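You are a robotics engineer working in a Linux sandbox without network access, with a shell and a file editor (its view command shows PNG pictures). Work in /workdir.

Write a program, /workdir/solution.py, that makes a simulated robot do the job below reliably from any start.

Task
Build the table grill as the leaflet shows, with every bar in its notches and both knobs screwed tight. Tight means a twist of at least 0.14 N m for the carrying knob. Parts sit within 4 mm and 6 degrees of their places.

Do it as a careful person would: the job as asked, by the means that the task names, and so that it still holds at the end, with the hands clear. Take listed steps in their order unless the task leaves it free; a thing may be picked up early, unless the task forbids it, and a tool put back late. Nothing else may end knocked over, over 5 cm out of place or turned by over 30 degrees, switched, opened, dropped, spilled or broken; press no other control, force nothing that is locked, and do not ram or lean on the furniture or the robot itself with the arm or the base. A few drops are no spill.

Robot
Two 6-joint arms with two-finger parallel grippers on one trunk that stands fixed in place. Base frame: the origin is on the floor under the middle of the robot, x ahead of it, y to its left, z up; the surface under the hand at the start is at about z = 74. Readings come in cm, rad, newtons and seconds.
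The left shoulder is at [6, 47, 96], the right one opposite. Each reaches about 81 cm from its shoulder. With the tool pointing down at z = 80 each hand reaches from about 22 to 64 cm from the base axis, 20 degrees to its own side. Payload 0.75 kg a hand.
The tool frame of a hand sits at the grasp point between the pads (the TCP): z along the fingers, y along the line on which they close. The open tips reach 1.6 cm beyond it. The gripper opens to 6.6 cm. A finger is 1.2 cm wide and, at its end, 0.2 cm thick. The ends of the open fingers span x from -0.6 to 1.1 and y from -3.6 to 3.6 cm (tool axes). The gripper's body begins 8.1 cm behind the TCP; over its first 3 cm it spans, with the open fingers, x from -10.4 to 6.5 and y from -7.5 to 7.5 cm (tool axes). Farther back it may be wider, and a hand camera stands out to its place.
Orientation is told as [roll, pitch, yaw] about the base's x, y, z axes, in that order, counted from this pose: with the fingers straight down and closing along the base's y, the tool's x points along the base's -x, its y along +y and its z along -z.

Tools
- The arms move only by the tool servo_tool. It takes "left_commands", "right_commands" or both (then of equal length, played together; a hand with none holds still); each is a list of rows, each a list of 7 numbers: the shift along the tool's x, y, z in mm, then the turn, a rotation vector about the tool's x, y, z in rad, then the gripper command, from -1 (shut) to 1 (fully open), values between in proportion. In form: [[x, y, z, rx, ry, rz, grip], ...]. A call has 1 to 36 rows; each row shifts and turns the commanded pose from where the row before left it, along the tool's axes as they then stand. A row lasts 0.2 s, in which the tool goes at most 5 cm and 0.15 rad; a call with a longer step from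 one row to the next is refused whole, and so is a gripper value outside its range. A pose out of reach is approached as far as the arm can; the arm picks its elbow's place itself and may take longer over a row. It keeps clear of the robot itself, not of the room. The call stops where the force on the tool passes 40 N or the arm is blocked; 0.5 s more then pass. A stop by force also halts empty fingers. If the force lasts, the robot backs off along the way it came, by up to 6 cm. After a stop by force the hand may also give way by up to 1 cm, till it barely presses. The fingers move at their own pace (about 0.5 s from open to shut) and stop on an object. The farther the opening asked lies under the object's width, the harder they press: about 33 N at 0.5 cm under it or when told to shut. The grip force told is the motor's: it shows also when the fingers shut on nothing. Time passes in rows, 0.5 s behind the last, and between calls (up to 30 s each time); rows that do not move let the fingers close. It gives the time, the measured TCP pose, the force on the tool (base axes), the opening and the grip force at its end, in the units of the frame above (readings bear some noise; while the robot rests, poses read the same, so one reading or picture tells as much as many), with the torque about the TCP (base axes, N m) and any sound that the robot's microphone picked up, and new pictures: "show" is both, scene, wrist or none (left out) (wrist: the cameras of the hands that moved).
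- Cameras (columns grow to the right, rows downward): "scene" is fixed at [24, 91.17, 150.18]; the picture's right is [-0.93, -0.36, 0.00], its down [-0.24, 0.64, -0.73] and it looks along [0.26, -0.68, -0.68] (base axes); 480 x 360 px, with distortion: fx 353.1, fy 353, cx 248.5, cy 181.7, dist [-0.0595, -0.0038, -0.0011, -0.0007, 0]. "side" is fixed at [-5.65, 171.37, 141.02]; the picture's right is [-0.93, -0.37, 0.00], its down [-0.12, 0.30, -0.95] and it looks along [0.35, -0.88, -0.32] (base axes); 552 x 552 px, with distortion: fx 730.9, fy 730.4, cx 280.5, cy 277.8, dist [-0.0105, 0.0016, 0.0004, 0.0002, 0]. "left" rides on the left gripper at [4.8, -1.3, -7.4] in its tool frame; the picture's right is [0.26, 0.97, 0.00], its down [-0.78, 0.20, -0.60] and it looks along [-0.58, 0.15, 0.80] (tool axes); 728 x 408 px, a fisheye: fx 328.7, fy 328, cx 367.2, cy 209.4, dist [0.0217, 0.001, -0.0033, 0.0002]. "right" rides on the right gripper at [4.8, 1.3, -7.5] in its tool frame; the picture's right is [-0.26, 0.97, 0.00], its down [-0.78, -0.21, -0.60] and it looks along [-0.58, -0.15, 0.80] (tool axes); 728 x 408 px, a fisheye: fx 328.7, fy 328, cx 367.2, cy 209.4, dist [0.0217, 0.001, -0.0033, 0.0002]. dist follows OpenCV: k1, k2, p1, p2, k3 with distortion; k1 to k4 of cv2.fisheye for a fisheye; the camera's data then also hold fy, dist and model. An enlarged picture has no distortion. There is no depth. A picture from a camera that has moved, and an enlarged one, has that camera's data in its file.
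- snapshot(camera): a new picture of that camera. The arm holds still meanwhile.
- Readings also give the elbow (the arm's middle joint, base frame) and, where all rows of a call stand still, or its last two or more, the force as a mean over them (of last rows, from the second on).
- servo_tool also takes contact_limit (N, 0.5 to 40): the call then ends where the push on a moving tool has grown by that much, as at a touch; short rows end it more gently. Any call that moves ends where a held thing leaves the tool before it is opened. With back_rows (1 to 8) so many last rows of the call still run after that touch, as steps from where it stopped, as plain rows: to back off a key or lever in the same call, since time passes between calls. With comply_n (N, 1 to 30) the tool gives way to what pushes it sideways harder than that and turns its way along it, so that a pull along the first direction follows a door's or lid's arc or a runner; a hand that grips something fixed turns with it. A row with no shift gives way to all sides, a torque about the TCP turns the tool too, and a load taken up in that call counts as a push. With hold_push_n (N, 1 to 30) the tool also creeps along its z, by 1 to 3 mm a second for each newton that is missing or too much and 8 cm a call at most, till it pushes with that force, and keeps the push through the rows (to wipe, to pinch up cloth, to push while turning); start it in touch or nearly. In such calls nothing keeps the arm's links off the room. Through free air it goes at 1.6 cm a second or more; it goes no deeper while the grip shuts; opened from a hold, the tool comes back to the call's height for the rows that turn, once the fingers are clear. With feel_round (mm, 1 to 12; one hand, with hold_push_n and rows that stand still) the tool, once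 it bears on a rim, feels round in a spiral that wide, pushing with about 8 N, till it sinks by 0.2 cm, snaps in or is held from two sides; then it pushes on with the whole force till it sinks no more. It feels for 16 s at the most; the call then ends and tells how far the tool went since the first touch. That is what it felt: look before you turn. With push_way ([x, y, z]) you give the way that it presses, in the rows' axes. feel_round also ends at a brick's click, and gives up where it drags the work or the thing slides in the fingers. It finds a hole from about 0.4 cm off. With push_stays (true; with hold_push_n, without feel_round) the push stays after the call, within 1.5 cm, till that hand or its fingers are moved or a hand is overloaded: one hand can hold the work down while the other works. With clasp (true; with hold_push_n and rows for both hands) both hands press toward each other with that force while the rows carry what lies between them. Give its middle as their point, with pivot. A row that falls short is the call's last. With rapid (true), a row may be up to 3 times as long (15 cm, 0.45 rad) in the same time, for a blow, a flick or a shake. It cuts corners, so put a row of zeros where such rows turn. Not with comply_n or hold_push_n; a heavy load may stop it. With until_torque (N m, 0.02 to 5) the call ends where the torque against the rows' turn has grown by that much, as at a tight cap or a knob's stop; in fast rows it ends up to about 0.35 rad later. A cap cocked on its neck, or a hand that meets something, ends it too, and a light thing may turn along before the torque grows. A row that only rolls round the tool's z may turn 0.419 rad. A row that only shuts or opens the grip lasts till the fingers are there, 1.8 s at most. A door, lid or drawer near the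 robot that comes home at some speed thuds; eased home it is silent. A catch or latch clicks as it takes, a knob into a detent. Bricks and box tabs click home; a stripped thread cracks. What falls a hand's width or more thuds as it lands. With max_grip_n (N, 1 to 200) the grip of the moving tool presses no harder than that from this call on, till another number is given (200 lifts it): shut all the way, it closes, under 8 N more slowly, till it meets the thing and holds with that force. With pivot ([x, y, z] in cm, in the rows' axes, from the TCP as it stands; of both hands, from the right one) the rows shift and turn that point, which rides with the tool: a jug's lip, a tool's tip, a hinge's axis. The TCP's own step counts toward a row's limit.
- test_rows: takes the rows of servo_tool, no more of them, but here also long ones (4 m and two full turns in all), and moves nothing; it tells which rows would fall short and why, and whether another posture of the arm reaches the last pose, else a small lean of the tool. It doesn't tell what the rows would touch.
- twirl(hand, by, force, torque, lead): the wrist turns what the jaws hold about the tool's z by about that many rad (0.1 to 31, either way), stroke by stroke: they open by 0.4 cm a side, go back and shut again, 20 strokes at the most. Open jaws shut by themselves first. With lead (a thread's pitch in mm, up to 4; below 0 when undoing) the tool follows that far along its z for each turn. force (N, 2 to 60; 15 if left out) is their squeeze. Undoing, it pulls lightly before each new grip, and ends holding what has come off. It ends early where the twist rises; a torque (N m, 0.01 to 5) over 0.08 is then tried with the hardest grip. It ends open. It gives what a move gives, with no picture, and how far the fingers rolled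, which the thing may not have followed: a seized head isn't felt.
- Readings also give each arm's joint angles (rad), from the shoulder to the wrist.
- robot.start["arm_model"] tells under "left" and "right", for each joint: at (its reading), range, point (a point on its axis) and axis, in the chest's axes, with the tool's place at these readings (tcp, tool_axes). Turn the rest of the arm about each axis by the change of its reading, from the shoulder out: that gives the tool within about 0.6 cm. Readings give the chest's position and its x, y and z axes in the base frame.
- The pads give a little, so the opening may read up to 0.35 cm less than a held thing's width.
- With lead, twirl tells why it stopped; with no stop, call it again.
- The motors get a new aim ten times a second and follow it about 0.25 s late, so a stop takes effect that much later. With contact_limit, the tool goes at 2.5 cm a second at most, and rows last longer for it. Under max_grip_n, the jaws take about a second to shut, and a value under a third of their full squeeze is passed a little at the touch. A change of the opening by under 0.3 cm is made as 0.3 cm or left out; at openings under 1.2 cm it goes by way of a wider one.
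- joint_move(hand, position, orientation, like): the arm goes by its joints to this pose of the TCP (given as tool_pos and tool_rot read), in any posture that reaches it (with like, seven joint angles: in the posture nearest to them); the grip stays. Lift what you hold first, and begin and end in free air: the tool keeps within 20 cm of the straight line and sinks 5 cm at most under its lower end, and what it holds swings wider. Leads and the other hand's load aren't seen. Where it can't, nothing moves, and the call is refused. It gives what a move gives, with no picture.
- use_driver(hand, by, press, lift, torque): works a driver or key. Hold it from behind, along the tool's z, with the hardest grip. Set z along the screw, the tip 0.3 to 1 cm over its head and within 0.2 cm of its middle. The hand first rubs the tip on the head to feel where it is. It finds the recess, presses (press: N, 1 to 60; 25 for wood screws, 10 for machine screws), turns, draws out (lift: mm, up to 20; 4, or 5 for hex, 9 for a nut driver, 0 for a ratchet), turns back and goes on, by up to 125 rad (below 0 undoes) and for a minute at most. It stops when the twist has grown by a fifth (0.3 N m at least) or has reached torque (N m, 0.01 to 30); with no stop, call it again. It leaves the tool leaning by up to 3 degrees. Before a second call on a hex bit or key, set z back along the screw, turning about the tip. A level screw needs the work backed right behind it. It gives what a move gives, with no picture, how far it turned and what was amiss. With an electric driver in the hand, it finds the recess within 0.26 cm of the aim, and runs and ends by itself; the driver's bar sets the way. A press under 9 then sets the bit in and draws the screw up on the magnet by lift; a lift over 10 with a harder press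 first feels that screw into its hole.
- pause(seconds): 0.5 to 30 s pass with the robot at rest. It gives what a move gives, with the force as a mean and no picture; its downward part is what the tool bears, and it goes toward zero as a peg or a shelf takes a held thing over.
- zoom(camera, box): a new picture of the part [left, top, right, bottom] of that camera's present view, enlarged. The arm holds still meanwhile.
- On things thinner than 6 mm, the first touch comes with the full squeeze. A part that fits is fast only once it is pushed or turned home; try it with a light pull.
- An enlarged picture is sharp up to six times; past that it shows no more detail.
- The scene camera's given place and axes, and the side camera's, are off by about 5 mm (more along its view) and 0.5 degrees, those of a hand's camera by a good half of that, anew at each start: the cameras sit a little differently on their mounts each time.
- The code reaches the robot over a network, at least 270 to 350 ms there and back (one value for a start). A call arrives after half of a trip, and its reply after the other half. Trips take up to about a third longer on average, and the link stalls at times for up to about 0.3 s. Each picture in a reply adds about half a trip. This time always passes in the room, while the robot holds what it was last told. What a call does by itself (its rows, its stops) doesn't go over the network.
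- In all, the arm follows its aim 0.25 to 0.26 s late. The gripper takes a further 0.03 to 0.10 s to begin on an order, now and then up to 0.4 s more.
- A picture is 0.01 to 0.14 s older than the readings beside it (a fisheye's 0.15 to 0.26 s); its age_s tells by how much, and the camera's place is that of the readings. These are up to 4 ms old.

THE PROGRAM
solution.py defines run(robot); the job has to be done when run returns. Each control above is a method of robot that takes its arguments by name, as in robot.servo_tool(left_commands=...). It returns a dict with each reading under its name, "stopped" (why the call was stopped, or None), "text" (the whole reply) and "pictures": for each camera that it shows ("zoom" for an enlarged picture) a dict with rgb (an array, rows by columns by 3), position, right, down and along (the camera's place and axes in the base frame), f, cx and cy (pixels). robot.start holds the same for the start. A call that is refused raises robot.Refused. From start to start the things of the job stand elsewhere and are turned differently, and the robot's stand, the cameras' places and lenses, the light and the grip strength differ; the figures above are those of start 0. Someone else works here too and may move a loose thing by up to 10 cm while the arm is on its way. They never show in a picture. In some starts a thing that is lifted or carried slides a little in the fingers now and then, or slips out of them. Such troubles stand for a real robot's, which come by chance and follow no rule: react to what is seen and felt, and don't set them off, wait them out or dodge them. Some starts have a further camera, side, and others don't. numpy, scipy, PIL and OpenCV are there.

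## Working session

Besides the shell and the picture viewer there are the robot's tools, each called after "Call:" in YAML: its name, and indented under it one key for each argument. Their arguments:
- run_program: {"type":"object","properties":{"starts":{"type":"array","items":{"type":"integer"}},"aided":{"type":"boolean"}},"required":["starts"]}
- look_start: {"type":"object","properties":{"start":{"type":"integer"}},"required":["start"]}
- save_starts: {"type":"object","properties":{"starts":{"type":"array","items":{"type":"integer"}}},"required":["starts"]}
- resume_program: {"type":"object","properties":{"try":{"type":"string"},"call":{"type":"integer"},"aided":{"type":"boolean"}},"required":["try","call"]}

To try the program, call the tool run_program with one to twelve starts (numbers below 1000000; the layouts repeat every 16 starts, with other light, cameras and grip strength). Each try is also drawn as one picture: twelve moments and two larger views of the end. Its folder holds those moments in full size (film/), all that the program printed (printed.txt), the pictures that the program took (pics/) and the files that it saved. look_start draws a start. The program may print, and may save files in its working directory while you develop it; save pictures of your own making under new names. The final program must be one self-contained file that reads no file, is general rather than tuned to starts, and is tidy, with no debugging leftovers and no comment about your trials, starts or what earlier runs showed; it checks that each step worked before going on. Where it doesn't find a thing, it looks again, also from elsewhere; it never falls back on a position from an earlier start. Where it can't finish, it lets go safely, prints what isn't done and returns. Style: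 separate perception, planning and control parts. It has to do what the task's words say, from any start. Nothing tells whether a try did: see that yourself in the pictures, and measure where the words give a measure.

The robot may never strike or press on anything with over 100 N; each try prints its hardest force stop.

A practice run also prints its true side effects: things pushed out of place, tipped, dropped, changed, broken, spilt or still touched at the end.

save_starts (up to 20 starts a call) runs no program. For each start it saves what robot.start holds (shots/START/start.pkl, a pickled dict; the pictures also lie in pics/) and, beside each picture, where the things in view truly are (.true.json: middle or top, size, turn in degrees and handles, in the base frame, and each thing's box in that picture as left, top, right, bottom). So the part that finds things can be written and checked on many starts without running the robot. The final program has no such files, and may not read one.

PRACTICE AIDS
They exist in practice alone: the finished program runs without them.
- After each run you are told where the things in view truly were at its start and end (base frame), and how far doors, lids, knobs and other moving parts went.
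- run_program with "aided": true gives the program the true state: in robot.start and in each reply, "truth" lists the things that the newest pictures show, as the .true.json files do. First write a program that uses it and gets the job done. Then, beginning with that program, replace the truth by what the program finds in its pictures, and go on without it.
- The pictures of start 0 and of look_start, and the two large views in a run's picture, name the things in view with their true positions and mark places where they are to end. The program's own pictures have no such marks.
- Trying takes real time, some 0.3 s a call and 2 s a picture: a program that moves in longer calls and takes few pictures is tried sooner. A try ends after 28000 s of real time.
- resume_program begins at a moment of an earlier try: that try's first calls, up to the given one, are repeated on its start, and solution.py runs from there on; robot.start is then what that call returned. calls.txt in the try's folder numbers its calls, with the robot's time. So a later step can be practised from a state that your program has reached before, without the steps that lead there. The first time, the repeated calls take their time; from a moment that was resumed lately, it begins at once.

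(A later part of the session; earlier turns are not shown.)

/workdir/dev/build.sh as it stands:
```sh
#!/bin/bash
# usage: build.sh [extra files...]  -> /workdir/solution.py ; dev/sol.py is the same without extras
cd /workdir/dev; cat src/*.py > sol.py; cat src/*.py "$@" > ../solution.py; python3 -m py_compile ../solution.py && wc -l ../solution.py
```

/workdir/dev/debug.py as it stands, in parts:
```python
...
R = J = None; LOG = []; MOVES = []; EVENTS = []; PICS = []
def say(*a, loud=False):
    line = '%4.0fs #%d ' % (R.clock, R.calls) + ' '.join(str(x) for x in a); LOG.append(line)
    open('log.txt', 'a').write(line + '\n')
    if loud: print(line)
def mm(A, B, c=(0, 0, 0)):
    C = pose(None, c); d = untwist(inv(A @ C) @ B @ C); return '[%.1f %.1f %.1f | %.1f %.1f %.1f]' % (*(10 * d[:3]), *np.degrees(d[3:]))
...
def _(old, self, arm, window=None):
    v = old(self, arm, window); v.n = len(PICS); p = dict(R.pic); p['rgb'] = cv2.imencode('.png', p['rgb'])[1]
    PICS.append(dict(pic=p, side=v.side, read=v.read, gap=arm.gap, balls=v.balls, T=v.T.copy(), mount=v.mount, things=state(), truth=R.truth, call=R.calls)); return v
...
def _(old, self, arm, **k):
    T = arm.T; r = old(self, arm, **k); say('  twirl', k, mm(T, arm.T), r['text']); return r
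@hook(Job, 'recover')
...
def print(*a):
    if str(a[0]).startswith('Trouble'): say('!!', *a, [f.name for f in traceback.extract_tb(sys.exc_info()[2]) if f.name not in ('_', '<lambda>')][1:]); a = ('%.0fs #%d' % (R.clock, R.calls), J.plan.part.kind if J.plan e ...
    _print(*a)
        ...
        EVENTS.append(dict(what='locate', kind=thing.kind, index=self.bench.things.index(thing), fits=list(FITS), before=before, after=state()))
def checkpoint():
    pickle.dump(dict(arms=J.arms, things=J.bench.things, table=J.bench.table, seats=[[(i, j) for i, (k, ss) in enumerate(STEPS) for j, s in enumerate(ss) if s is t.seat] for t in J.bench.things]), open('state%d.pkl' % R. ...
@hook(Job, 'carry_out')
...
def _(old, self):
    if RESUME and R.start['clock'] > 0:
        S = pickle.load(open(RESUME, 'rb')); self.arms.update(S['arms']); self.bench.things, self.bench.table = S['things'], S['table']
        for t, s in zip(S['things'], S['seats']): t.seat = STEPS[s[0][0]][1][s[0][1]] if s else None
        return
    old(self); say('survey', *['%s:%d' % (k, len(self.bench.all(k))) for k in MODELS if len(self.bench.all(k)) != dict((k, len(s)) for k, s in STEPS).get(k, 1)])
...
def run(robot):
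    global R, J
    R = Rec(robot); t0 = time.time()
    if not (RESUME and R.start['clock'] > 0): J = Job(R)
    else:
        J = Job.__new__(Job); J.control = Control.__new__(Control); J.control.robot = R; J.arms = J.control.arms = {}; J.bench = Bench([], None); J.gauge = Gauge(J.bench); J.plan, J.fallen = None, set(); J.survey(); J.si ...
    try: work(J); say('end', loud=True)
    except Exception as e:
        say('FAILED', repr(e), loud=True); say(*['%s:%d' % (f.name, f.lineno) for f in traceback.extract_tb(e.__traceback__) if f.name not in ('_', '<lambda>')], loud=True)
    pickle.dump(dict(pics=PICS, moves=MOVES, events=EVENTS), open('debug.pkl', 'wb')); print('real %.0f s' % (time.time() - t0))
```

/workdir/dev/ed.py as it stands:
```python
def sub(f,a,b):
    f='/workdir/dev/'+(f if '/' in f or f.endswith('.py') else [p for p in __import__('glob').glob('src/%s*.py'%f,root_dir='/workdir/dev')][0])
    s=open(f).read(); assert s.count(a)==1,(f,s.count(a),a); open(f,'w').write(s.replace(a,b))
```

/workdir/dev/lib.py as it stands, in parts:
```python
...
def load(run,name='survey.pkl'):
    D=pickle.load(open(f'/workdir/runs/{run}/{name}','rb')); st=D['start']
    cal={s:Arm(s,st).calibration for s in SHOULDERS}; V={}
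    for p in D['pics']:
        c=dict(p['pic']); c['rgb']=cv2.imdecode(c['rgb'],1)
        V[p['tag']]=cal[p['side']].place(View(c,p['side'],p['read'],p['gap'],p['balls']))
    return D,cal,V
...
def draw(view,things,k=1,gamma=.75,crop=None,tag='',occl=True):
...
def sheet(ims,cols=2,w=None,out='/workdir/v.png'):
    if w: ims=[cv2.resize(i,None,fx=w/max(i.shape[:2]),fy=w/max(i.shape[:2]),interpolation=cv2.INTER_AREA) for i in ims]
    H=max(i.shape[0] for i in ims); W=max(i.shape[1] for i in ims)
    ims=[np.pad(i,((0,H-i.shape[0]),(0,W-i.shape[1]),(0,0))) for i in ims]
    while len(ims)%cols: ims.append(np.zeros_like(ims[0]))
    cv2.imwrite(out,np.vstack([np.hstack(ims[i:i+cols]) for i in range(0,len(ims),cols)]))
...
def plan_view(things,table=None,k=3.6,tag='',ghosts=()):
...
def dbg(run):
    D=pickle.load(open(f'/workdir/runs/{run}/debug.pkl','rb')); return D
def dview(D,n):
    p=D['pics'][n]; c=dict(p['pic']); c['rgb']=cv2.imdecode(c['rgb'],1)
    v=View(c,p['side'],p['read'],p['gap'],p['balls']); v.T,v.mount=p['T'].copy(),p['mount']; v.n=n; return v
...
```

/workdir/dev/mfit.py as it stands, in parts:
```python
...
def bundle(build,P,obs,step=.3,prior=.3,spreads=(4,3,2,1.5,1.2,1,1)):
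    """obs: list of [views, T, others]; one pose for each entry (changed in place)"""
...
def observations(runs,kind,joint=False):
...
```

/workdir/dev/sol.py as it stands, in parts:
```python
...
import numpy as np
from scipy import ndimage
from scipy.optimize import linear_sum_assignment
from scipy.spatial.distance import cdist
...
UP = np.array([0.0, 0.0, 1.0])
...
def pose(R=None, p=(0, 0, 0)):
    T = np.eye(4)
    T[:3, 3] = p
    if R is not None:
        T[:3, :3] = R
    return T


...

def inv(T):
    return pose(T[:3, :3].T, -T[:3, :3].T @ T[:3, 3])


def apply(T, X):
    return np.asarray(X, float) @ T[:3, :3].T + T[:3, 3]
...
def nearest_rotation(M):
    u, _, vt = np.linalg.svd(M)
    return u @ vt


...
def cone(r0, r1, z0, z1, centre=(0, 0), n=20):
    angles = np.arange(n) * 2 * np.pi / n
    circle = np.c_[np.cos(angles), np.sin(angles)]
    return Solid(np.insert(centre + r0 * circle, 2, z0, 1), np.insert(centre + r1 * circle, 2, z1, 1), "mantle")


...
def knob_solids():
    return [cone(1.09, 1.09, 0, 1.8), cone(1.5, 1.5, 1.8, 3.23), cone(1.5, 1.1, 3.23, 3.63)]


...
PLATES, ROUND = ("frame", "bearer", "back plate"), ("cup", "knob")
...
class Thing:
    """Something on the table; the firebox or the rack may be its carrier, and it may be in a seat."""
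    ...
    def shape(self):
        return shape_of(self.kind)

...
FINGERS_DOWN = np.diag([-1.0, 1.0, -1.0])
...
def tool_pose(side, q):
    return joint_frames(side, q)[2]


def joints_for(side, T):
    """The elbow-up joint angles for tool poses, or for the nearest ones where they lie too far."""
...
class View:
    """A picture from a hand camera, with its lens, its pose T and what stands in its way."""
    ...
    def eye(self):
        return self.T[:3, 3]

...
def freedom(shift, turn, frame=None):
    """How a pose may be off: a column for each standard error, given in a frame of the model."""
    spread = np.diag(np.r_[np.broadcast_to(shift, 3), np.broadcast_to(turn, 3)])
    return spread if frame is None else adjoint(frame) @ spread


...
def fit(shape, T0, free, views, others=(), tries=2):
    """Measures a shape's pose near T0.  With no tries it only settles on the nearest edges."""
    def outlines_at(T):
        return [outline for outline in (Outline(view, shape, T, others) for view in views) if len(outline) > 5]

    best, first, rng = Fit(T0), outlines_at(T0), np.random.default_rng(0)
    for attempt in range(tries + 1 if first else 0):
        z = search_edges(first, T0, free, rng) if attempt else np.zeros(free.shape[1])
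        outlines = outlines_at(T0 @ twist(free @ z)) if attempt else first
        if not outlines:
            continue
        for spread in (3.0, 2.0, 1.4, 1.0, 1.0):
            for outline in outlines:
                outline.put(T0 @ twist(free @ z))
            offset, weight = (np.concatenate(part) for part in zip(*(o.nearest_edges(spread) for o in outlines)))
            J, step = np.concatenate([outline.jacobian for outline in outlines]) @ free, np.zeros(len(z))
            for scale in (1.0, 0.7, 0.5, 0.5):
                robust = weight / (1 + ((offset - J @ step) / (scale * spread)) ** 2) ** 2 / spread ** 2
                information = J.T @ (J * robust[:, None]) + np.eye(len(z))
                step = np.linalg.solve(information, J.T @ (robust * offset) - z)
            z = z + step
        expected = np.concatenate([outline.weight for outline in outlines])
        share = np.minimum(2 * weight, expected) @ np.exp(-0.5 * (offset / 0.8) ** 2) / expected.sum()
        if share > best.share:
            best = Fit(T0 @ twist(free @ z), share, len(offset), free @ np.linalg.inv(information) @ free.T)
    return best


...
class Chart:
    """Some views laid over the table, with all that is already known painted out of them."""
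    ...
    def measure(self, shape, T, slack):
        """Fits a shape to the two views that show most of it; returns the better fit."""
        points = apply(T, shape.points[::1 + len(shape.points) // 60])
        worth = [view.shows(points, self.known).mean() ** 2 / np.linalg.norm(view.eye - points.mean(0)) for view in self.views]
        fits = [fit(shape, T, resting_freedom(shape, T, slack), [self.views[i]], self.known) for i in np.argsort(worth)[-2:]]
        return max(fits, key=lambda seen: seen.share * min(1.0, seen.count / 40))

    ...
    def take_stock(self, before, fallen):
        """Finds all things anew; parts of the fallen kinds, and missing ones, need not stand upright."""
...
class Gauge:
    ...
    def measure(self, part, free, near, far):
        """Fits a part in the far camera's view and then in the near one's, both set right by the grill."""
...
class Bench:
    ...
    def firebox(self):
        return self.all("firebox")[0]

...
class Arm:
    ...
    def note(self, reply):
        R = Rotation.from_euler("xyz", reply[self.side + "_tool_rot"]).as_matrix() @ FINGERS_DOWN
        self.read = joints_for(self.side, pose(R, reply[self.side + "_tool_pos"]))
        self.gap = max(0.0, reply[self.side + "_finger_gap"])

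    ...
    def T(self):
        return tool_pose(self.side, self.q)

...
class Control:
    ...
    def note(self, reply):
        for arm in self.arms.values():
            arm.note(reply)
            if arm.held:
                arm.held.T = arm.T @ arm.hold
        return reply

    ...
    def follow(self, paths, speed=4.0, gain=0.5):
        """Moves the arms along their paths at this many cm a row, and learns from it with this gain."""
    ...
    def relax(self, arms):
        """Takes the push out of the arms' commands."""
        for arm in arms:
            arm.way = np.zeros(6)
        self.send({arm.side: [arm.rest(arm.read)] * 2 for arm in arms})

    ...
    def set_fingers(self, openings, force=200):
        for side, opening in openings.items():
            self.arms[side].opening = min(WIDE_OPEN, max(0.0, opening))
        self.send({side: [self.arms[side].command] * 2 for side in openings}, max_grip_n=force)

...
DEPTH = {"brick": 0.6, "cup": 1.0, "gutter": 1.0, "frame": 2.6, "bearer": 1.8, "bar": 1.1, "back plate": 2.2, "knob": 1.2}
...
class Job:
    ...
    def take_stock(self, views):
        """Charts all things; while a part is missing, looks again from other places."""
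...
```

```bash
cd /workdir/dev; python3 - <<'E'
from ed import sub
sub('10','''def inv(T):
    return pose(T[:3, :3].T, -T[:3, :3].T @ T[:3, 3])


''','')
sub('10','''from scipy import ndimage
''','''from numpy.linalg import inv
from scipy import ndimage
''')
import glob
for f in glob.glob('src/*.py'):
    s=open(f).read(); open(f,'w').write(s.replace('np.linalg.inv(','inv('))
E
./build.sh debug.py; cat > /tmp/x.py <<'E'
import sys,resource; sys.path.insert(0,'/workdir/dev')
from lib import *
mem=lambda: resource.getrusage(resource.RUSAGE_SELF).ru_maxrss//1024
D=dbg('018_start17'); print(mem())
ns=[i for i,p in enumerate(D['pics']) if 743<p['call']<=790]; print(ns)
V=[dview(D,i) for i in ns]; print(mem())
c=Chart(V); print(mem())
S=D['pics'][ns[0]]['things']; things=[Thing(k,T) for k,T,s in S]
for t,s in zip(things,S):
    if s[2]: t.carrier=things[0]; t.seat=np.eye(4)
    elif t.kind in PLATES: t.carrier=[x for x in things if x.kind=='rack'][0]
t0=time.time(); K=c.take_stock(things,{'bar'}); print(mem(),time.time()-t0,[(t.kind,t.T[:3,3].round(1)) for t in K if t.carrier is None])
sheet([plan_view(K,c.table)]+[draw(v,K,.7) for v in V[:8]],3)
E
python3 /tmp/x.py
```

```text
2277 ../solution.py
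360
[236, 237, 238, 239, 240, 241, 242, 243, 244, 245, 246, 247, 248, 249, 250, 251, 252, 253, 254, 255, 256]
455
587
643 20.61504364013672 [('firebox', array([65.3, 11.2, 74. ])), ('leaflet', array([81.4,  1.7, 74. ])), ('rack', array([ 41. , -23.3,  74. ])), ('bar', array([41.9, 13.4, 74. ])), ('knob', array([ 23.6, -35.1,  74. ])), ('knob', array([ 28. , -23.9,  74. ]))]
```

View /workdir/v.png

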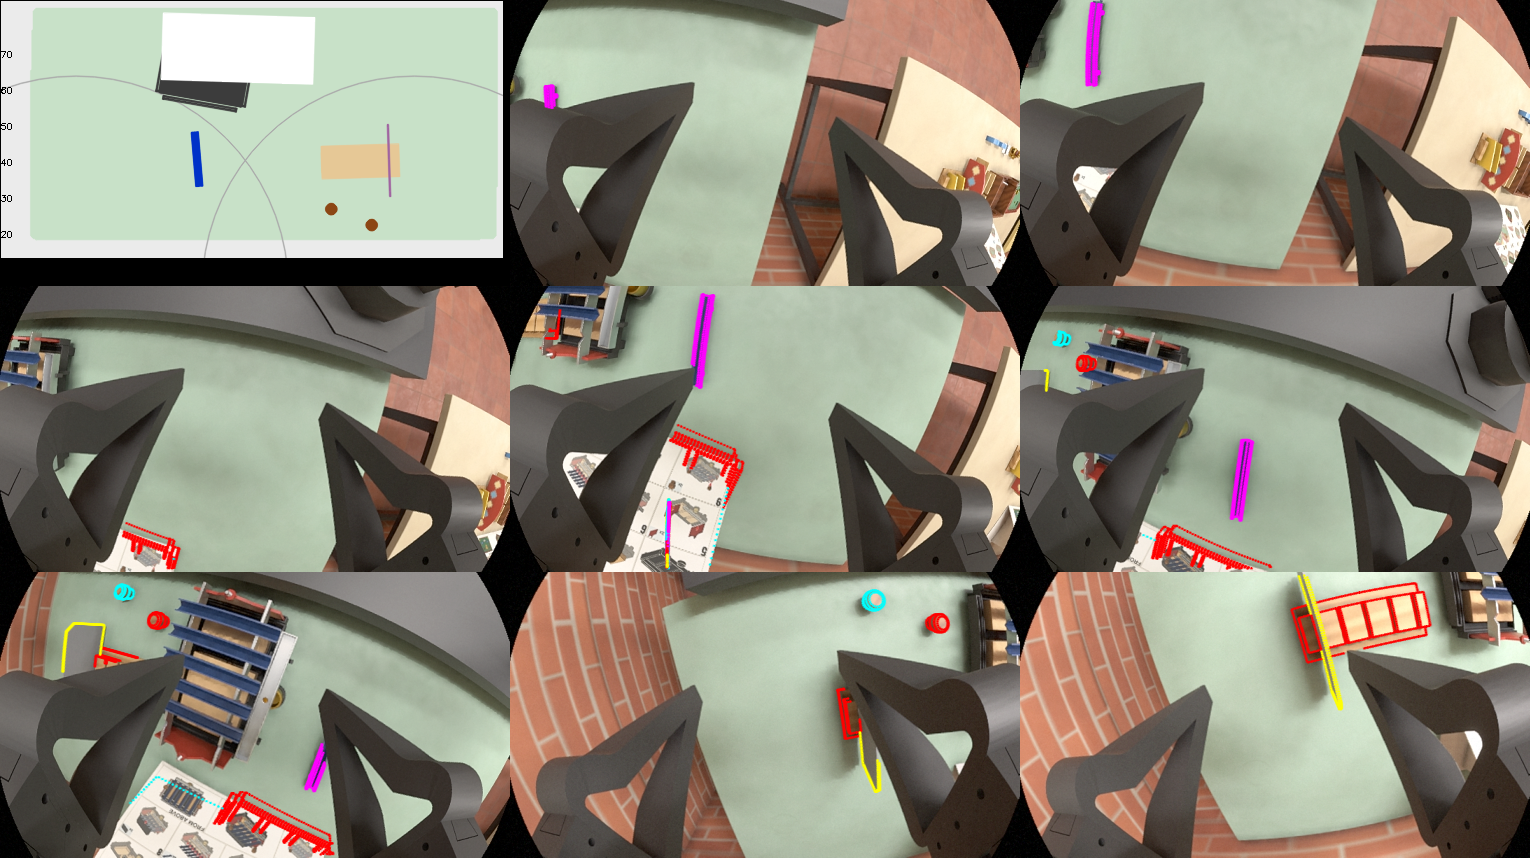

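```bash
cd /workdir/dev; python3 - <<'E'
from ed import sub
sub('debug.py',"p = dict(R.pic); p['rgb'] = cv2.imencode('.png', p['rgb'])[1]","p = dict(R.pic); p['rgb'] = None")
sub('debug.py',"def checkpoint():\n","def dump(): pickle.dump(dict(pics=PICS, moves=MOVES, events=EVENTS), open('debug.pkl', 'wb'))\ndef checkpoint():\n    dump()\n")
sub('debug.py',"    pickle.dump(dict(pics=PICS, moves=MOVES, events=EVENTS), open('debug.pkl', 'wb')); print('real %.0f s' % (time.time() - t0))","    dump(); print('real %.0f s, %d MB' % (time.time() - t0, __import__('resource').getrusage(0).ru_maxrss // 1024))")
sub('debug.py',"        for t, s in zip(S['things'], S['seats']): t.seat =","        for t in S['things']: t.T[:3, :3] = nearest_rotation(t.T[:3, :3])\n        for t, s in zip(S['things'], S['seats']): t.seat =")
sub('debug.py',"mm(T, arm.T), r['text'])","mm(T, arm.T), r['text'].split('chest axes')[1].split(chr(10))[1:], r[arm.side + '_ft_torque'])")
sub('lib.py',"    D=pickle.load(open(f'/workdir/runs/{run}/debug.pkl','rb')); return D","""    D=pickle.load(open(f'/workdir/runs/{run}/debug.pkl','rb'))
    F=sorted((f for f in glob.glob(f'/workdir/runs/{run}/pics/*.png') if not os.path.basename(f).startswith('000_')),key=lambda f:int(os.path.basename(f).split('_')[0]))
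    D['files']=F[-len(D['pics']):] if 'resum' in run or D.get('resumed') else F; return D""")
sub('lib.py',"c['rgb']=cv2.imdecode(c['rgb'],1)\n    v=View(c,p['side'],p['read'],p['gap'],p['balls']); v.T","c['rgb']=cv2.imread(D['files'][n])[:,:,::-1].copy() if c['rgb'] is None else cv2.imdecode(c['rgb'],1)\n    v=View(c,p['side'],p['read'],p['gap'],p['balls']); v.T")
sub('debug.py',"events=EVENTS), open('debug.pkl', 'wb'))\ndef","events=EVENTS, resumed=R.start['clock'] > 0), open('debug.pkl', 'wb'))\ndef")
sub('20',"return [cone(1.09, 1.09, 0, 1.8), cone(1.5, 1.5, 1.8, 3.23), cone(1.5, 1.1, 3.23, 3.63)]","return [cone(1.09, 1.09, 0, 1.4), cone(1.09, 1.5, 1.4, 1.8), cone(1.5, 1.5, 1.8, 3.23), cone(1.5, 1.1, 3.23, 3.63)]")
E
cat mfit.py; python3 - <<'E'
from lib import *
D=dbg('018_start3'); print(len(D['files']),len(D['pics']))
n=205; a=cv2.imread(D['files'][n])[:,:,::-1]; print(np.abs(a.astype(int)-dview(D,n).rgb).max())
print([ (e['near'],e['far']) for e in D['events'] if e['what']=='gauge' and e['kind']=='knob'])
E
```

```text
from lib import *
def bundle(build,P,obs,step=.3,prior=.3,spreads=(4,3,2,1.5,1.2,1,1)):
    """obs: list of [views, T, others]; one pose for each entry (changed in place)"""
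    P=dict(P); P0=dict(P); keys=list(P)
    for sp in spreads:
        solids=build(P); S=Shape(solids,step)
        def ends(P):
            E=[s.edges() for s in build(P)]; return np.concatenate([e[0] for e in E]),np.concatenate([e[1] for e in E])
        A,B=ends(P); L=np.linalg.norm(B-A,axis=1)+1e-9; U=(B-A)/L[:,None]
        def move(X):
            t=np.clip(((X[:,None]-A)*U).sum(2),0,L); d=np.linalg.norm(A+t[...,None]*U-X[:,None],axis=2); e=d.argmin(1); t=t[np.arange(len(X)),e]/L[e]
            return np.stack([((1-t)[:,None]*(a-A)[e]+t[:,None]*(b-B)[e])*1000 for a,b in (ends({**P,k:P[k]+.001}) for k in keys)],2)
        n=len(keys)+6*len(obs); rows=[];R=[];W=[]
        for j,(views,T,others) in enumerate(obs):
            for v in views:
                o=Outline(v,S,T,others)
                if len(o)<5: continue
                r,w=o.nearest_edges(sp); M=np.zeros((len(o),n)); M[:,:len(keys)]=np.einsum('ij,ijk->ik',o.jacobian[:,:3],move(o.points)); M[:,len(keys)+6*j:len(keys)+6*j+6]=o.jacobian
                rows.append(M);R.append(r);W.append(w)
        M,r,w0=map(np.concatenate,(rows,R,W)); d=np.zeros(n)
        H0=np.diag([1/prior**2]*len(keys)+([30]*3+[3000]*3)*len(obs)); b0=np.r_[[(P0[k]-P[k])/prior**2 for k in keys],np.zeros(n-len(keys))]
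        for sc in (1,.7,.5,.5):
            w=w0/(1+((r-M@d)/(sc*sp))**2)**2; H=M.T@(M*w[:,None])+H0; d=np.linalg.solve(H,M.T@(w*r)+b0)
        for i,k in enumerate(keys): P[k]+=d[i]
        for j,o in enumerate(obs): o[1]=o[1]@twist(d[len(keys)+6*j:len(keys)+6*j+6])
        print(sp,'%.2f'%np.mean((np.abs(r)<1)&(w0>0)),{k:round(float(v),3) for k,v in P.items()})
    print('sd',np.sqrt(np.diag(np.linalg.inv(H)))[:len(keys)].round(3)); return P
def observations(runs,kind,joint=False):
    obs=[]
    for run in runs:
        D=dbg(run)
        for e in D['events']:
            if e['kind']!=kind: continue
            things=[Thing(k,T) for k,T,s in e['after']]; others=[t for i,t in enumerate(things) if i!=e['index']]
            if e['what']=='gauge':
                near,far,*_=gauge_event(D,e['near'])
                if joint: obs.append([[near,far],e['best'].T,others])
                else: obs+=[[[far],e['fits'][2][2].T,others],[[near],e['fits'][3][2].T,others]]
            else: obs.append([[dview(D,e['fits'][0][0])],things[e['index']].T,others])
    return obs
def show(obs,solids,which,step=.3,w=500,cols=3):
    class T_(Thing):
        shape=Shape(solids,step)
    ims=[]
    for j in which:
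        for v in obs[j][0]: ims.append(draw(v,[T_('x',obs[j][1])]+obs[j][2],3,crop=0,tag=str(v.n)))
    sheet(ims,cols,w)
618 618
0
[(203, 202), (205, 204), (207, 206), (209, 208), (227, 226), (229, 228), (231, 230), (233, 232), (251, 250), (253, 252), (255, 254), (257, 256), (287, 286), (289, 288), (291, 290), (293, 292), (335, 334), (337, 336), (339, 338), (341, 340), (395, 394), (397, 396), (399, 398), (401, 400)]
```

```bash
cd /workdir/dev; export OMP_NUM_THREADS=1; cat > /tmp/k.py <<'E'
import sys; sys.path.insert(0,'/workdir/dev')
from mfit import *
obs=[o for o in observations(['018_start3'],'knob') if o[0][0].n<260]
for o in obs: o[1][:3,:3]=nearest_rotation(o[1][:3,:3])
def build(P): return [cone(P['r0'],P['r0'],0,P['z1']),cone(P['r0'],1.5,P['z1'],P['z2']),cone(1.5,1.5,P['z2'],P['z3']),cone(1.5,P['r4'],P['z3'],P['z4'])]
P=bundle(build,dict(r0=1.09,z1=1.4,z2=1.8,z3=3.23,z4=3.63,r4=1.1),obs)
E
python3 /tmp/k.py | tail -2
cat > exp1.py <<'E'


RESUME = '/workdir/runs/018_start3/state650.pkl'
def roll(self, arm, by, step=0.41, grip=-1, **opt):
    n = max(1, math.ceil(abs(by) / step)); r = self.note(self.robot.servo_tool(**{arm.side + '_commands': [[0, 0, 0, 0, 0, by / n, grip]] * n + [[0] * 6 + [grip]] * 3}, **opt))
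    if r['stopped']: arm.command = arm.read.copy()
    else: arm.command = arm.command + [0, 0, 0, 0, 0, by]
    say('   roll %.2f' % by, 'q5 %.3f cmd %.3f' % (arm.read[5], arm.command[5]), 'gap', arm.gap, 'grip', r[arm.side + '_grip_force'], 'torque', r[arm.side + '_ft_torque'], r.get(arm.side + '_mean force'), 'tcp', arm.T[:3, 3], r['stopped'], r.get('sound'), [k for k in r if 'torque' in k])
    return r
def screw(self, arm):
    part, c = arm.held, self.control; arm.held = None
    def look():
        seen = self.measure(arm, part, freedom([.1, .1, .15], 0.02, pose(None, part.shape.centre))); part.T = seen.T
    c.relax([arm])
    for stroke in range(10):
        c.set_fingers({arm.side: 4.0})
        seat = self.bench.firebox.T @ self.plan.seat
        q = joints_for(arm.side, pose(FINGERS_DOWN, part.T[:3, 3] + 2.6 * UP)); q[5] = arm.q[5]
        if stroke % 3 == 0: c.follow({arm.side: [arm.q, q]}, 0.5, 0.0)
        roll(c, arm, -2.85 - arm.command[5], grip=2 * 4 / 6.6 - 1)
        look()
        c.set_fingers({arm.side: 0.0}, 10)
        r = roll(c, arm, 5.7, until_torque=0.08)
        if r['stopped']: break
    look()
    if arm.read[5] > 0:
        c.set_fingers({arm.side: 4.0}); roll(c, arm, -2.85 - arm.command[5], grip=2 * 4 / 6.6 - 1)
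    for force in (10, 200):
        c.set_fingers({arm.side: 0.0}, force)
        for k in range(14): roll(c, arm, 0.1 if force == 10 else 0.05, 0.03)
    look()
    for k in range(12): roll(c, arm, 0.1, 0.03)
    c.set_fingers({arm.side: 4.0}); look()
    raise KeyError('done')
Job.screw = screw
DEPTH['knob'] = 1.2
E
./build.sh debug.py exp1.py
```

```text
1 0.88 {'r0': 1.095, 'z1': 1.302, 'z2': 1.793, 'z3': 3.2, 'z4': 3.611, 'r4': 1.103}
sd [0.01 0.01 0.01 0.01 0.01 0.  ]
2316 ../solution.py
```

Call:
resume_program:
  try: "018_start3"
  call: 650
  aided: true

```text
start 3: the program ran to its end; ended at 1547 s after 81 calls; force stops 0; side effects: none; picture: runs/019_start3/film.png
truly, at the start (base frame, cm): grill firebox middle [40.6, -1.7, 78.1], turned -89.0 degrees; fire brick middle [28.8, 47.0, 75.3], turned -161.0 degrees; fire brick middle [25.5, 33.0, 75.3], turned 91.0 degrees; fire brick middle [26.9, 16.7, 75.3], turned -99.0 degrees; end frame middle [40.0, -18.5, 80.4], turned 0.0 degrees; notched bearer middle [40.0, -27.1, 76.2], turned 0.0 degrees; end frame middle [40.0, -22.8, 80.4], turned 0.0 degrees; notched bearer middle [40.0, -31.1, 76.2], turned 0.0 degrees; grill bar middle [53.0, 37.9, 75.0], turned -90.0 degrees; grill bar middle [57.7, 45.5, 75.0], turned 92.0 degrees; grill bar middle [48.1, 32.6, 75.0], turned -80.0 degrees; grill bar middle [45.3, 27.1, 75.0], turned -89.0 degrees; grill bar middle [55.6, -7.5, 75.0], turned -175.0 degrees; grill bar middle [47.5, 18.3, 75.0], turned 110.0 degrees; grease cup middle [23.3, -12.7, 75.6], turned 45.0 degrees; grease gutter middle [59.2, -45.5, 74.8], turned 76.0 degrees
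truly, at the end (base frame, cm): grill firebox middle [37.1, 0.2, 78.1], turned -80.0 degrees; fire brick middle [39.6, -6.6, 77.7], turned 100.0 degrees; fire brick middle [38.4, 0.4, 77.7], turned -80.0 degrees; fire brick middle [37.2, 7.5, 77.7], turned 99.0 degrees; end frame middle [36.3, 12.4, 81.8], turned 10.0 degrees; notched bearer middle [43.1, 1.3, 83.3], turned -80.0 degrees; end frame middle [40.4, -11.4, 81.8], turned 10.0 degrees; notched bearer middle [33.6, -0.3, 83.3], turned -80.0 degrees; grill bar middle [38.2, 2.3, 84.4], turned -80.0 degrees; grill bar middle [38.8, -1.3, 84.4], turned 100.0 degrees; grill bar middle [39.3, -4.8, 84.4], turned -80.0 degrees; grill bar middle [37.6, 5.8, 84.4], turned 100.0 degrees; grill bar middle [40.0, -8.4, 84.3], turned 100.0 degrees; grill bar middle [36.9, 9.4, 84.4], turned -80.0 degrees; grease cup middle [29.4, -1.1, 78.0], turned -125.0 degrees; grease gutter middle [30.0, -1.0, 82.0], turned 100.0 degrees
1546s #81 FAILED KeyError('done')
1546s #81 run:2277 work:2162 build:2141 assemble:2081 carry_out:2031 deliver:2022 screw:2314
real 387 s, 252 MB
```

```bash
cd /workdir/runs/019_start3; sed -e 's/np.float64//g' log.txt | cut -c1-250 | sed -e "s/\['left_ft_torque.*//" -e 's/anch.*seat/ seat/'
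```

```text
1384s #0 == knob right from [ 28.79 -21.09] to seat [12.05  0.  ] tilt 0 tip [-0.4   0.    1.05]
1391s #3   locate 0 knob 0.83/86 [-0.1 -0.6 -0.7 | -0.0 -0.1 0.1]
1399s #7   rehearse [-0.6 -0.8 -1.1] in 1
1403s #9   pushed right off [2.1 1.5 1.6] [-2.1 1.5 -1.6 | -0.1 -0.3 0.2]
1405s #10   closed [2.83]
1417s #15   gauge 2 1  seat [-1.8 -1.7 33.4 | -0.3 -0.2 0.2]
1428s #18   rehearse [-0.2 -0.4 -0.8] in 1
1428s #20   gauge 4 3  seat [0.5 -0.2 17.4 | -0.2 0.2 -0.2]
1434s #22   pushed right off [-0.3  3.5 12.2] [3.5 0.2 -12.2 | -0.8 1.0 -0.1]
1434s #24   gauge 6 5  seat [-2.4 -0.2 10.6 | 0.5 0.6 0.1]
1441s #27   pushed right off [ 0.7 -0.4 -0.5] [-0.5 0.7 0.5 | -0.2 0.3 -0.0]
1445s #28    roll -5.10 q5 -2.839 cmd -2.850 gap 4.05 grip 0.0 torque [-0.04, 0.01, -0.01] [0.12, -0.51, 0.35] tcp [ 40.25 -11.26  89.98] None None 
1445s #30   gauge 8 7  seat [-2.1 3.8 11.5 | -0.3 1.8 0.0]
1450s #31   closed [2.85]
1452s #32 REPLY servo_tool stopped in row 5 (right hand): the torque grew by the amount asked; the commanded pose is now the measured one None
1452s #32    roll 5.70 q5 -1.147 cmd -1.147 gap 2.75 grip 9.0 torque [-0.08, 0.15, -0.04] None tcp [ 40.4  -11.86  89.93] stopped in row 5 (right hand): the torque grew by the amount asked; the commanded pose is now the measured one None ['left_ft_to
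1452s #34   gauge 10 9  seat [-1.1 1.9 11.0 | 0.2 1.7 0.2]
1455s #35   closed [2.75]
1457s #36    roll 0.10 q5 -1.060 cmd -1.047 gap 2.75 grip 8.5 torque [0.03, 0.03, 0.04] [-2.09, -1.99, 0.36] tcp [ 40.36 -11.88  89.93] None None 
1459s #37    roll 0.10 q5 -0.961 cmd -0.947 gap 2.75 grip 9.0 torque [-0.1, 0.22, 0.05] [-1.95, -1.44, 4.85] tcp [ 40.32 -11.93  89.9 ] None None 
1462s #38    roll 0.10 q5 -0.862 cmd -0.847 gap 2.75 grip 8.8 torque [0.03, 0.04, 0.06] [-4.32, -3.84, 8.05] tcp [ 40.27 -11.92  89.9 ] None None 
1464s #39    roll 0.10 q5 -0.763 cmd -0.747 gap 2.75 grip 9.0 torque [0.0, 0.04, 0.1] [-5.13, -4.42, 1.8] tcp [ 40.18 -11.93  89.89] None None 
1466s #40    roll 0.10 q5 -0.662 cmd -0.647 gap 2.75 grip 9.4 torque [0.0, -0.07, 0.09] [-5.93, -4.39, 0.55] tcp [ 40.15 -11.91  89.9 ] None None 
1468s #41    roll 0.10 q5 -0.561 cmd -0.547 gap 2.75 grip 9.4 torque [0.01, 0.04, 0.1] [-6.14, -4.13, 1.72] tcp [ 40.09 -11.88  89.92] None None 
1471s #42    roll 0.10 q5 -0.467 cmd -0.447 gap 2.75 grip 8.8 torque [0.02, -0.09, 0.06] [-7.16, -5.12, 1.81] tcp [ 40.03 -11.89  89.9 ] None None 
1473s #43    roll 0.10 q5 -0.366 cmd -0.347 gap 2.77 grip 9.1 torque [-0.15, 0.12, 0.07] [-5.18, -2.3, 5.13] tcp [ 39.99 -11.85  89.9 ] None None 
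1476s #44    roll 0.10 q5 -0.266 cmd -0.247 gap 2.77 grip 9.0 torque [-0.06, 0.23, 0.04] [-5.05, -2.33, 5.59] tcp [ 39.96 -11.83  89.88] None None 
1478s #45    roll 0.10 q5 -0.159 cmd -0.147 gap 2.77 grip 9.0 torque [0.05, 0.05, 0.06] [-7.21, -4.08, 4.3] tcp [ 39.89 -11.81  89.9 ] None None 
1480s #46    roll 0.10 q5 -0.064 cmd -0.047 gap 2.77 grip 9.2 torque [0.04, -0.05, 0.04] [-7.33, -3.85, 3.41] tcp [ 39.85 -11.76  89.9 ] None None 
1482s #47    roll 0.10 q5 0.042 cmd 0.053 gap 2.77 grip 9.5 torque [-0.17, 0.14, 0.06] [-5.54, -1.37, 6.61] tcp [ 39.81 -11.7   89.88] None None 
1485s #48    roll 0.10 q5 0.141 cmd 0.153 gap 2.77 grip 9.5 torque [0.0, -0.06, 0.04] [-7.54, -3.1, 2.69] tcp [ 39.77 -11.66  89.88] None None 
1487s #49    roll 0.10 q5 0.236 cmd 0.253 gap 2.77 grip 9.2 torque [0.06, 0.02, 0.06] [-7.02, -2.77, 1.76] tcp [ 39.73 -11.62  89.86] None None 
1488s #50   closed [2.75]
1490s #51    roll 0.05 q5 0.285 cmd 0.303 gap 2.73 grip 29.3 torque [-0.32, -0.06, 0.03] [-5.59, -1.17, 6.98] tcp [ 39.73 -11.6   89.87] None None 
1492s #52    roll 0.05 q5 0.336 cmd 0.353 gap 2.73 grip 29.7 torque [0.06, -0.04, 0.05] [-8.25, -2.55, 3.67] tcp [ 39.71 -11.58  89.87] None None 
1494s #53    roll 0.05 q5 0.387 cmd 0.403 gap 2.73 grip 29.5 torque [0.07, 0.02, 0.08] [-7.94, -2.25, 2.94] tcp [ 39.69 -11.57  89.89] None None 
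1496s #54    roll 0.05 q5 0.440 cmd 0.453 gap 2.75 grip 29.7 torque [-0.02, 0.04, 0.07] [-7.02, -1.62, 2.63] tcp [ 39.67 -11.56  89.89] None None 
1498s #55    roll 0.05 q5 0.488 cmd 0.503 gap 2.75 grip 30.2 torque [-0.01, 0.06, 0.06] [-6.97, -1.61, 2.47] tcp [ 39.66 -11.54  89.89] None None 
1500s #56    roll 0.05 q5 0.538 cmd 0.553 gap 2.75 grip 29.8 torque [0.09, 0.08, 0.06] [-6.58, -1.46, 1.21] tcp [ 39.65 -11.53  89.89] None None 
1502s #57    roll 0.05 q5 0.588 cmd 0.603 gap 2.75 grip 30.0 torque [-0.02, 0.08, 0.04] [-6.53, -0.86, 1.66] tcp [ 39.65 -11.52  89.89] None None 
1504s #58    roll 0.05 q5 0.638 cmd 0.653 gap 2.75 grip 29.7 torque [0.01, 0.1, 0.06] [-6.33, -1.35, 1.5] tcp [ 39.67 -11.49  89.88] None None 
1506s #59    roll 0.05 q5 0.687 cmd 0.703 gap 2.75 grip 30.0 torque [0.09, 0.01, 0.07] [-6.42, -1.41, 0.53] tcp [ 39.66 -11.48  89.88] None None 
1508s #60    roll 0.05 q5 0.736 cmd 0.753 gap 2.73 grip 30.2 torque [0.12, 0.07, 0.04] [-6.38, -1.18, -0.12] tcp [ 39.66 -11.47  89.88] None None 
1509s #61    roll 0.05 q5 0.789 cmd 0.803 gap 2.73 grip 29.6 torque [0.07, 0.1, 0.01] [-6.26, -0.82, -0.48] tcp [ 39.66 -11.45  89.88] None None 
1511s #62    roll 0.05 q5 0.837 cmd 0.853 gap 2.73 grip 29.7 torque [0.07, 0.11, 0.03] [-5.92, -1.09, -0.84] tcp [ 39.66 -11.44  89.88] None None 
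1513s #63    roll 0.05 q5 0.887 cmd 0.903 gap 2.73 grip 29.6 torque [0.11, 0.09, 0.02] [-5.6, -0.84, -0.81] tcp [ 39.65 -11.45  89.89] None None 
1515s #64    roll 0.05 q5 0.937 cmd 0.953 gap 2.73 grip 30.3 torque [0.06, 0.09, 0.05] [-6.15, -0.98, -0.98] tcp [ 39.65 -11.44  89.89] None None 
1515s #66   gauge 12 11  seat [-1.2 0.1 5.5 | -0.7 -0.5 -0.9]
1519s #67    roll 0.10 q5 1.036 cmd 1.053 gap 2.73 grip 29.6 torque [0.02, 0.13, 0.03] [-4.59, 0.99, 0.33] tcp [ 39.67 -11.41  89.89] None None 
1522s #68    roll 0.10 q5 1.131 cmd 1.153 gap 2.73 grip 29.4 torque [0.07, 0.09, 0.04] [-4.54, 0.88, 0.4] tcp [ 39.7  -11.34  89.88] None None 
1524s #69    roll 0.10 q5 1.234 cmd 1.253 gap 2.73 grip 29.5 torque [0.24, -0.01, 0.04] [-4.53, -0.02, -1.35] tcp [ 39.72 -11.32  89.88] None None 
1526s #70    roll 0.10 q5 1.335 cmd 1.353 gap 2.73 grip 29.4 torque [0.28, -0.09, 0.03] [-3.29, 0.57, -4.61] tcp [ 39.75 -11.32  89.87] None None 
1529s #71    roll 0.10 q5 1.435 cmd 1.453 gap 2.73 grip 29.7 torque [0.29, -0.03, 0.01] [-2.92, 1.0, -6.05] tcp [ 39.81 -11.37  89.88] None None 
1531s #72    roll 0.10 q5 1.535 cmd 1.553 gap 2.73 grip 28.9 torque [0.33, -0.04, 0.06] [-2.99, 1.08, -5.86] tcp [ 39.85 -11.38  89.88] None None 
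1533s #73    roll 0.10 q5 1.638 cmd 1.653 gap 2.73 grip 29.4 torque [0.22, 0.0, 0.02] [-0.6, 2.5, -5.75] tcp [ 39.87 -11.37  89.88] None None 
1536s #74    roll 0.10 q5 1.733 cmd 1.753 gap 2.73 grip 29.0 torque [0.2, 0.05, 0.06] [-0.92, 2.69, -6.03] tcp [ 39.95 -11.42  89.88] None None 
1538s #75    roll 0.10 q5 1.834 cmd 1.853 gap 2.73 grip 29.2 torque [0.16, 0.14, 0.03] [-0.49, 2.3, -6.02] tcp [ 39.98 -11.44  89.88] None None 
1540s #76    roll 0.10 q5 1.936 cmd 1.953 gap 2.73 grip 29.3 torque [0.15, 0.11, 0.08] [-0.69, 2.22, -6.95] tcp [ 40.   -11.41  89.87] None None 
1542s #77    roll 0.10 q5 2.040 cmd 2.053 gap 2.73 grip 28.8 torque [0.17, 0.08, 0.06] [-0.86, 1.67, -6.82] tcp [ 40.04 -11.43  89.87] None None 
1545s #78    roll 0.10 q5 2.140 cmd 2.153 gap 2.73 grip 29.3 torque [0.02, 0.26, 0.05] [1.57, 4.62, -4.52] tcp [ 40.07 -11.45  89.88] None None 
1546s #81   gauge 14 13  seat [0.7 -0.6 5.8 | 0.2 0.2 -0.2]
1546s #81 FAILED KeyError('done')
1546s #81 run:2277 work:2162 build:2141 assemble:2081 carry_out:2031 deliver:2022 screw:2314
```

```bash
cd /workdir/dev; python3 - <<'E'
from lib import *
for run,call,st in (('018_start31',57,92),('018_start3',341,376)):
    D=dbg(run)
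    for m in D['moves']:
        if call-3<=m['call']<=call: print(run,m['call'],m['side'],m['held'],tool_pose(m['side'],m['before'])[:3,3],'->',tool_pose(m['side'],m['q'])[:3,3],'goal',tool_pose(m['side'],m['goal'])[:3,3])
    S=pickle.load(open(f'/workdir/runs/{run}/state{st}.pkl','rb')); print([(t.kind,t.T[:3,3].round(1),t.T[2,2].round(2)) for t in S['things'] if t.kind in('knob','bearer')])
E
sed -n '55,60p' /workdir/runs/018_start31/calls.txt; grep -i "sound\|thud" /workdir/runs/018_*/log.txt | head
```

```text
018_start31 54 right None [28.04 -7.12 80.07] -> [27.69 -7.6  76.5 ] goal [27.71 -7.53 76.52]
018_start31 56 right knob [27.76 -7.29 76.44] -> [27.56 -7.73 78.9 ] goal [27.69 -7.61 78.98]
018_start31 57 right knob [27.64 -7.42 78.86] -> [ 43.8  -49.61  81.08] goal [ 43.97 -50.    80.58]
[('bearer', array([ 44.3, -30.4,  75. ]), np.float64(1.0)), ('bearer', array([ 45.1, -34.3,  75. ]), np.float64(1.0)), ('knob', array([ 30.9, -21.3,  74. ]), np.float64(1.0)), ('knob', array([ 35.5, -45.6,  75.1]), np.float64(0.22))]
018_start3 338 right None [ 44.21 -26.85  79.89] -> [ 44.08 -27.59  80.82] goal [ 44.33 -27.46  80.96]
018_start3 339 right None [ 44.35 -27.12  80.69] -> [ 43.89 -27.38  77.36] goal [ 43.96 -27.35  77.3 ]
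018_start3 341 right bearer [ 44.17 -26.88  77.19] -> [ 43.69 -27.38  80.98] goal [ 43.9  -27.36  81.22]
[('bearer', array([ 39.6, -31.4,  75. ]), np.float64(1.0)), ('knob', array([ 28.8, -21.1,  74. ]), np.float64(1.0)), ('knob', array([31.9, 24. , 74. ]), np.float64(1.0)), ('bearer', array([ 39.6, -27.4,  75. ]), np.float64(1.0))]
55 132.6 s servo_tool
56 134.9 s servo_tool
57 142.0 s servo_tool
58 143.3 s servo_tool
59 144.6 s servo_tool
60 148.1 s servo_tool
```

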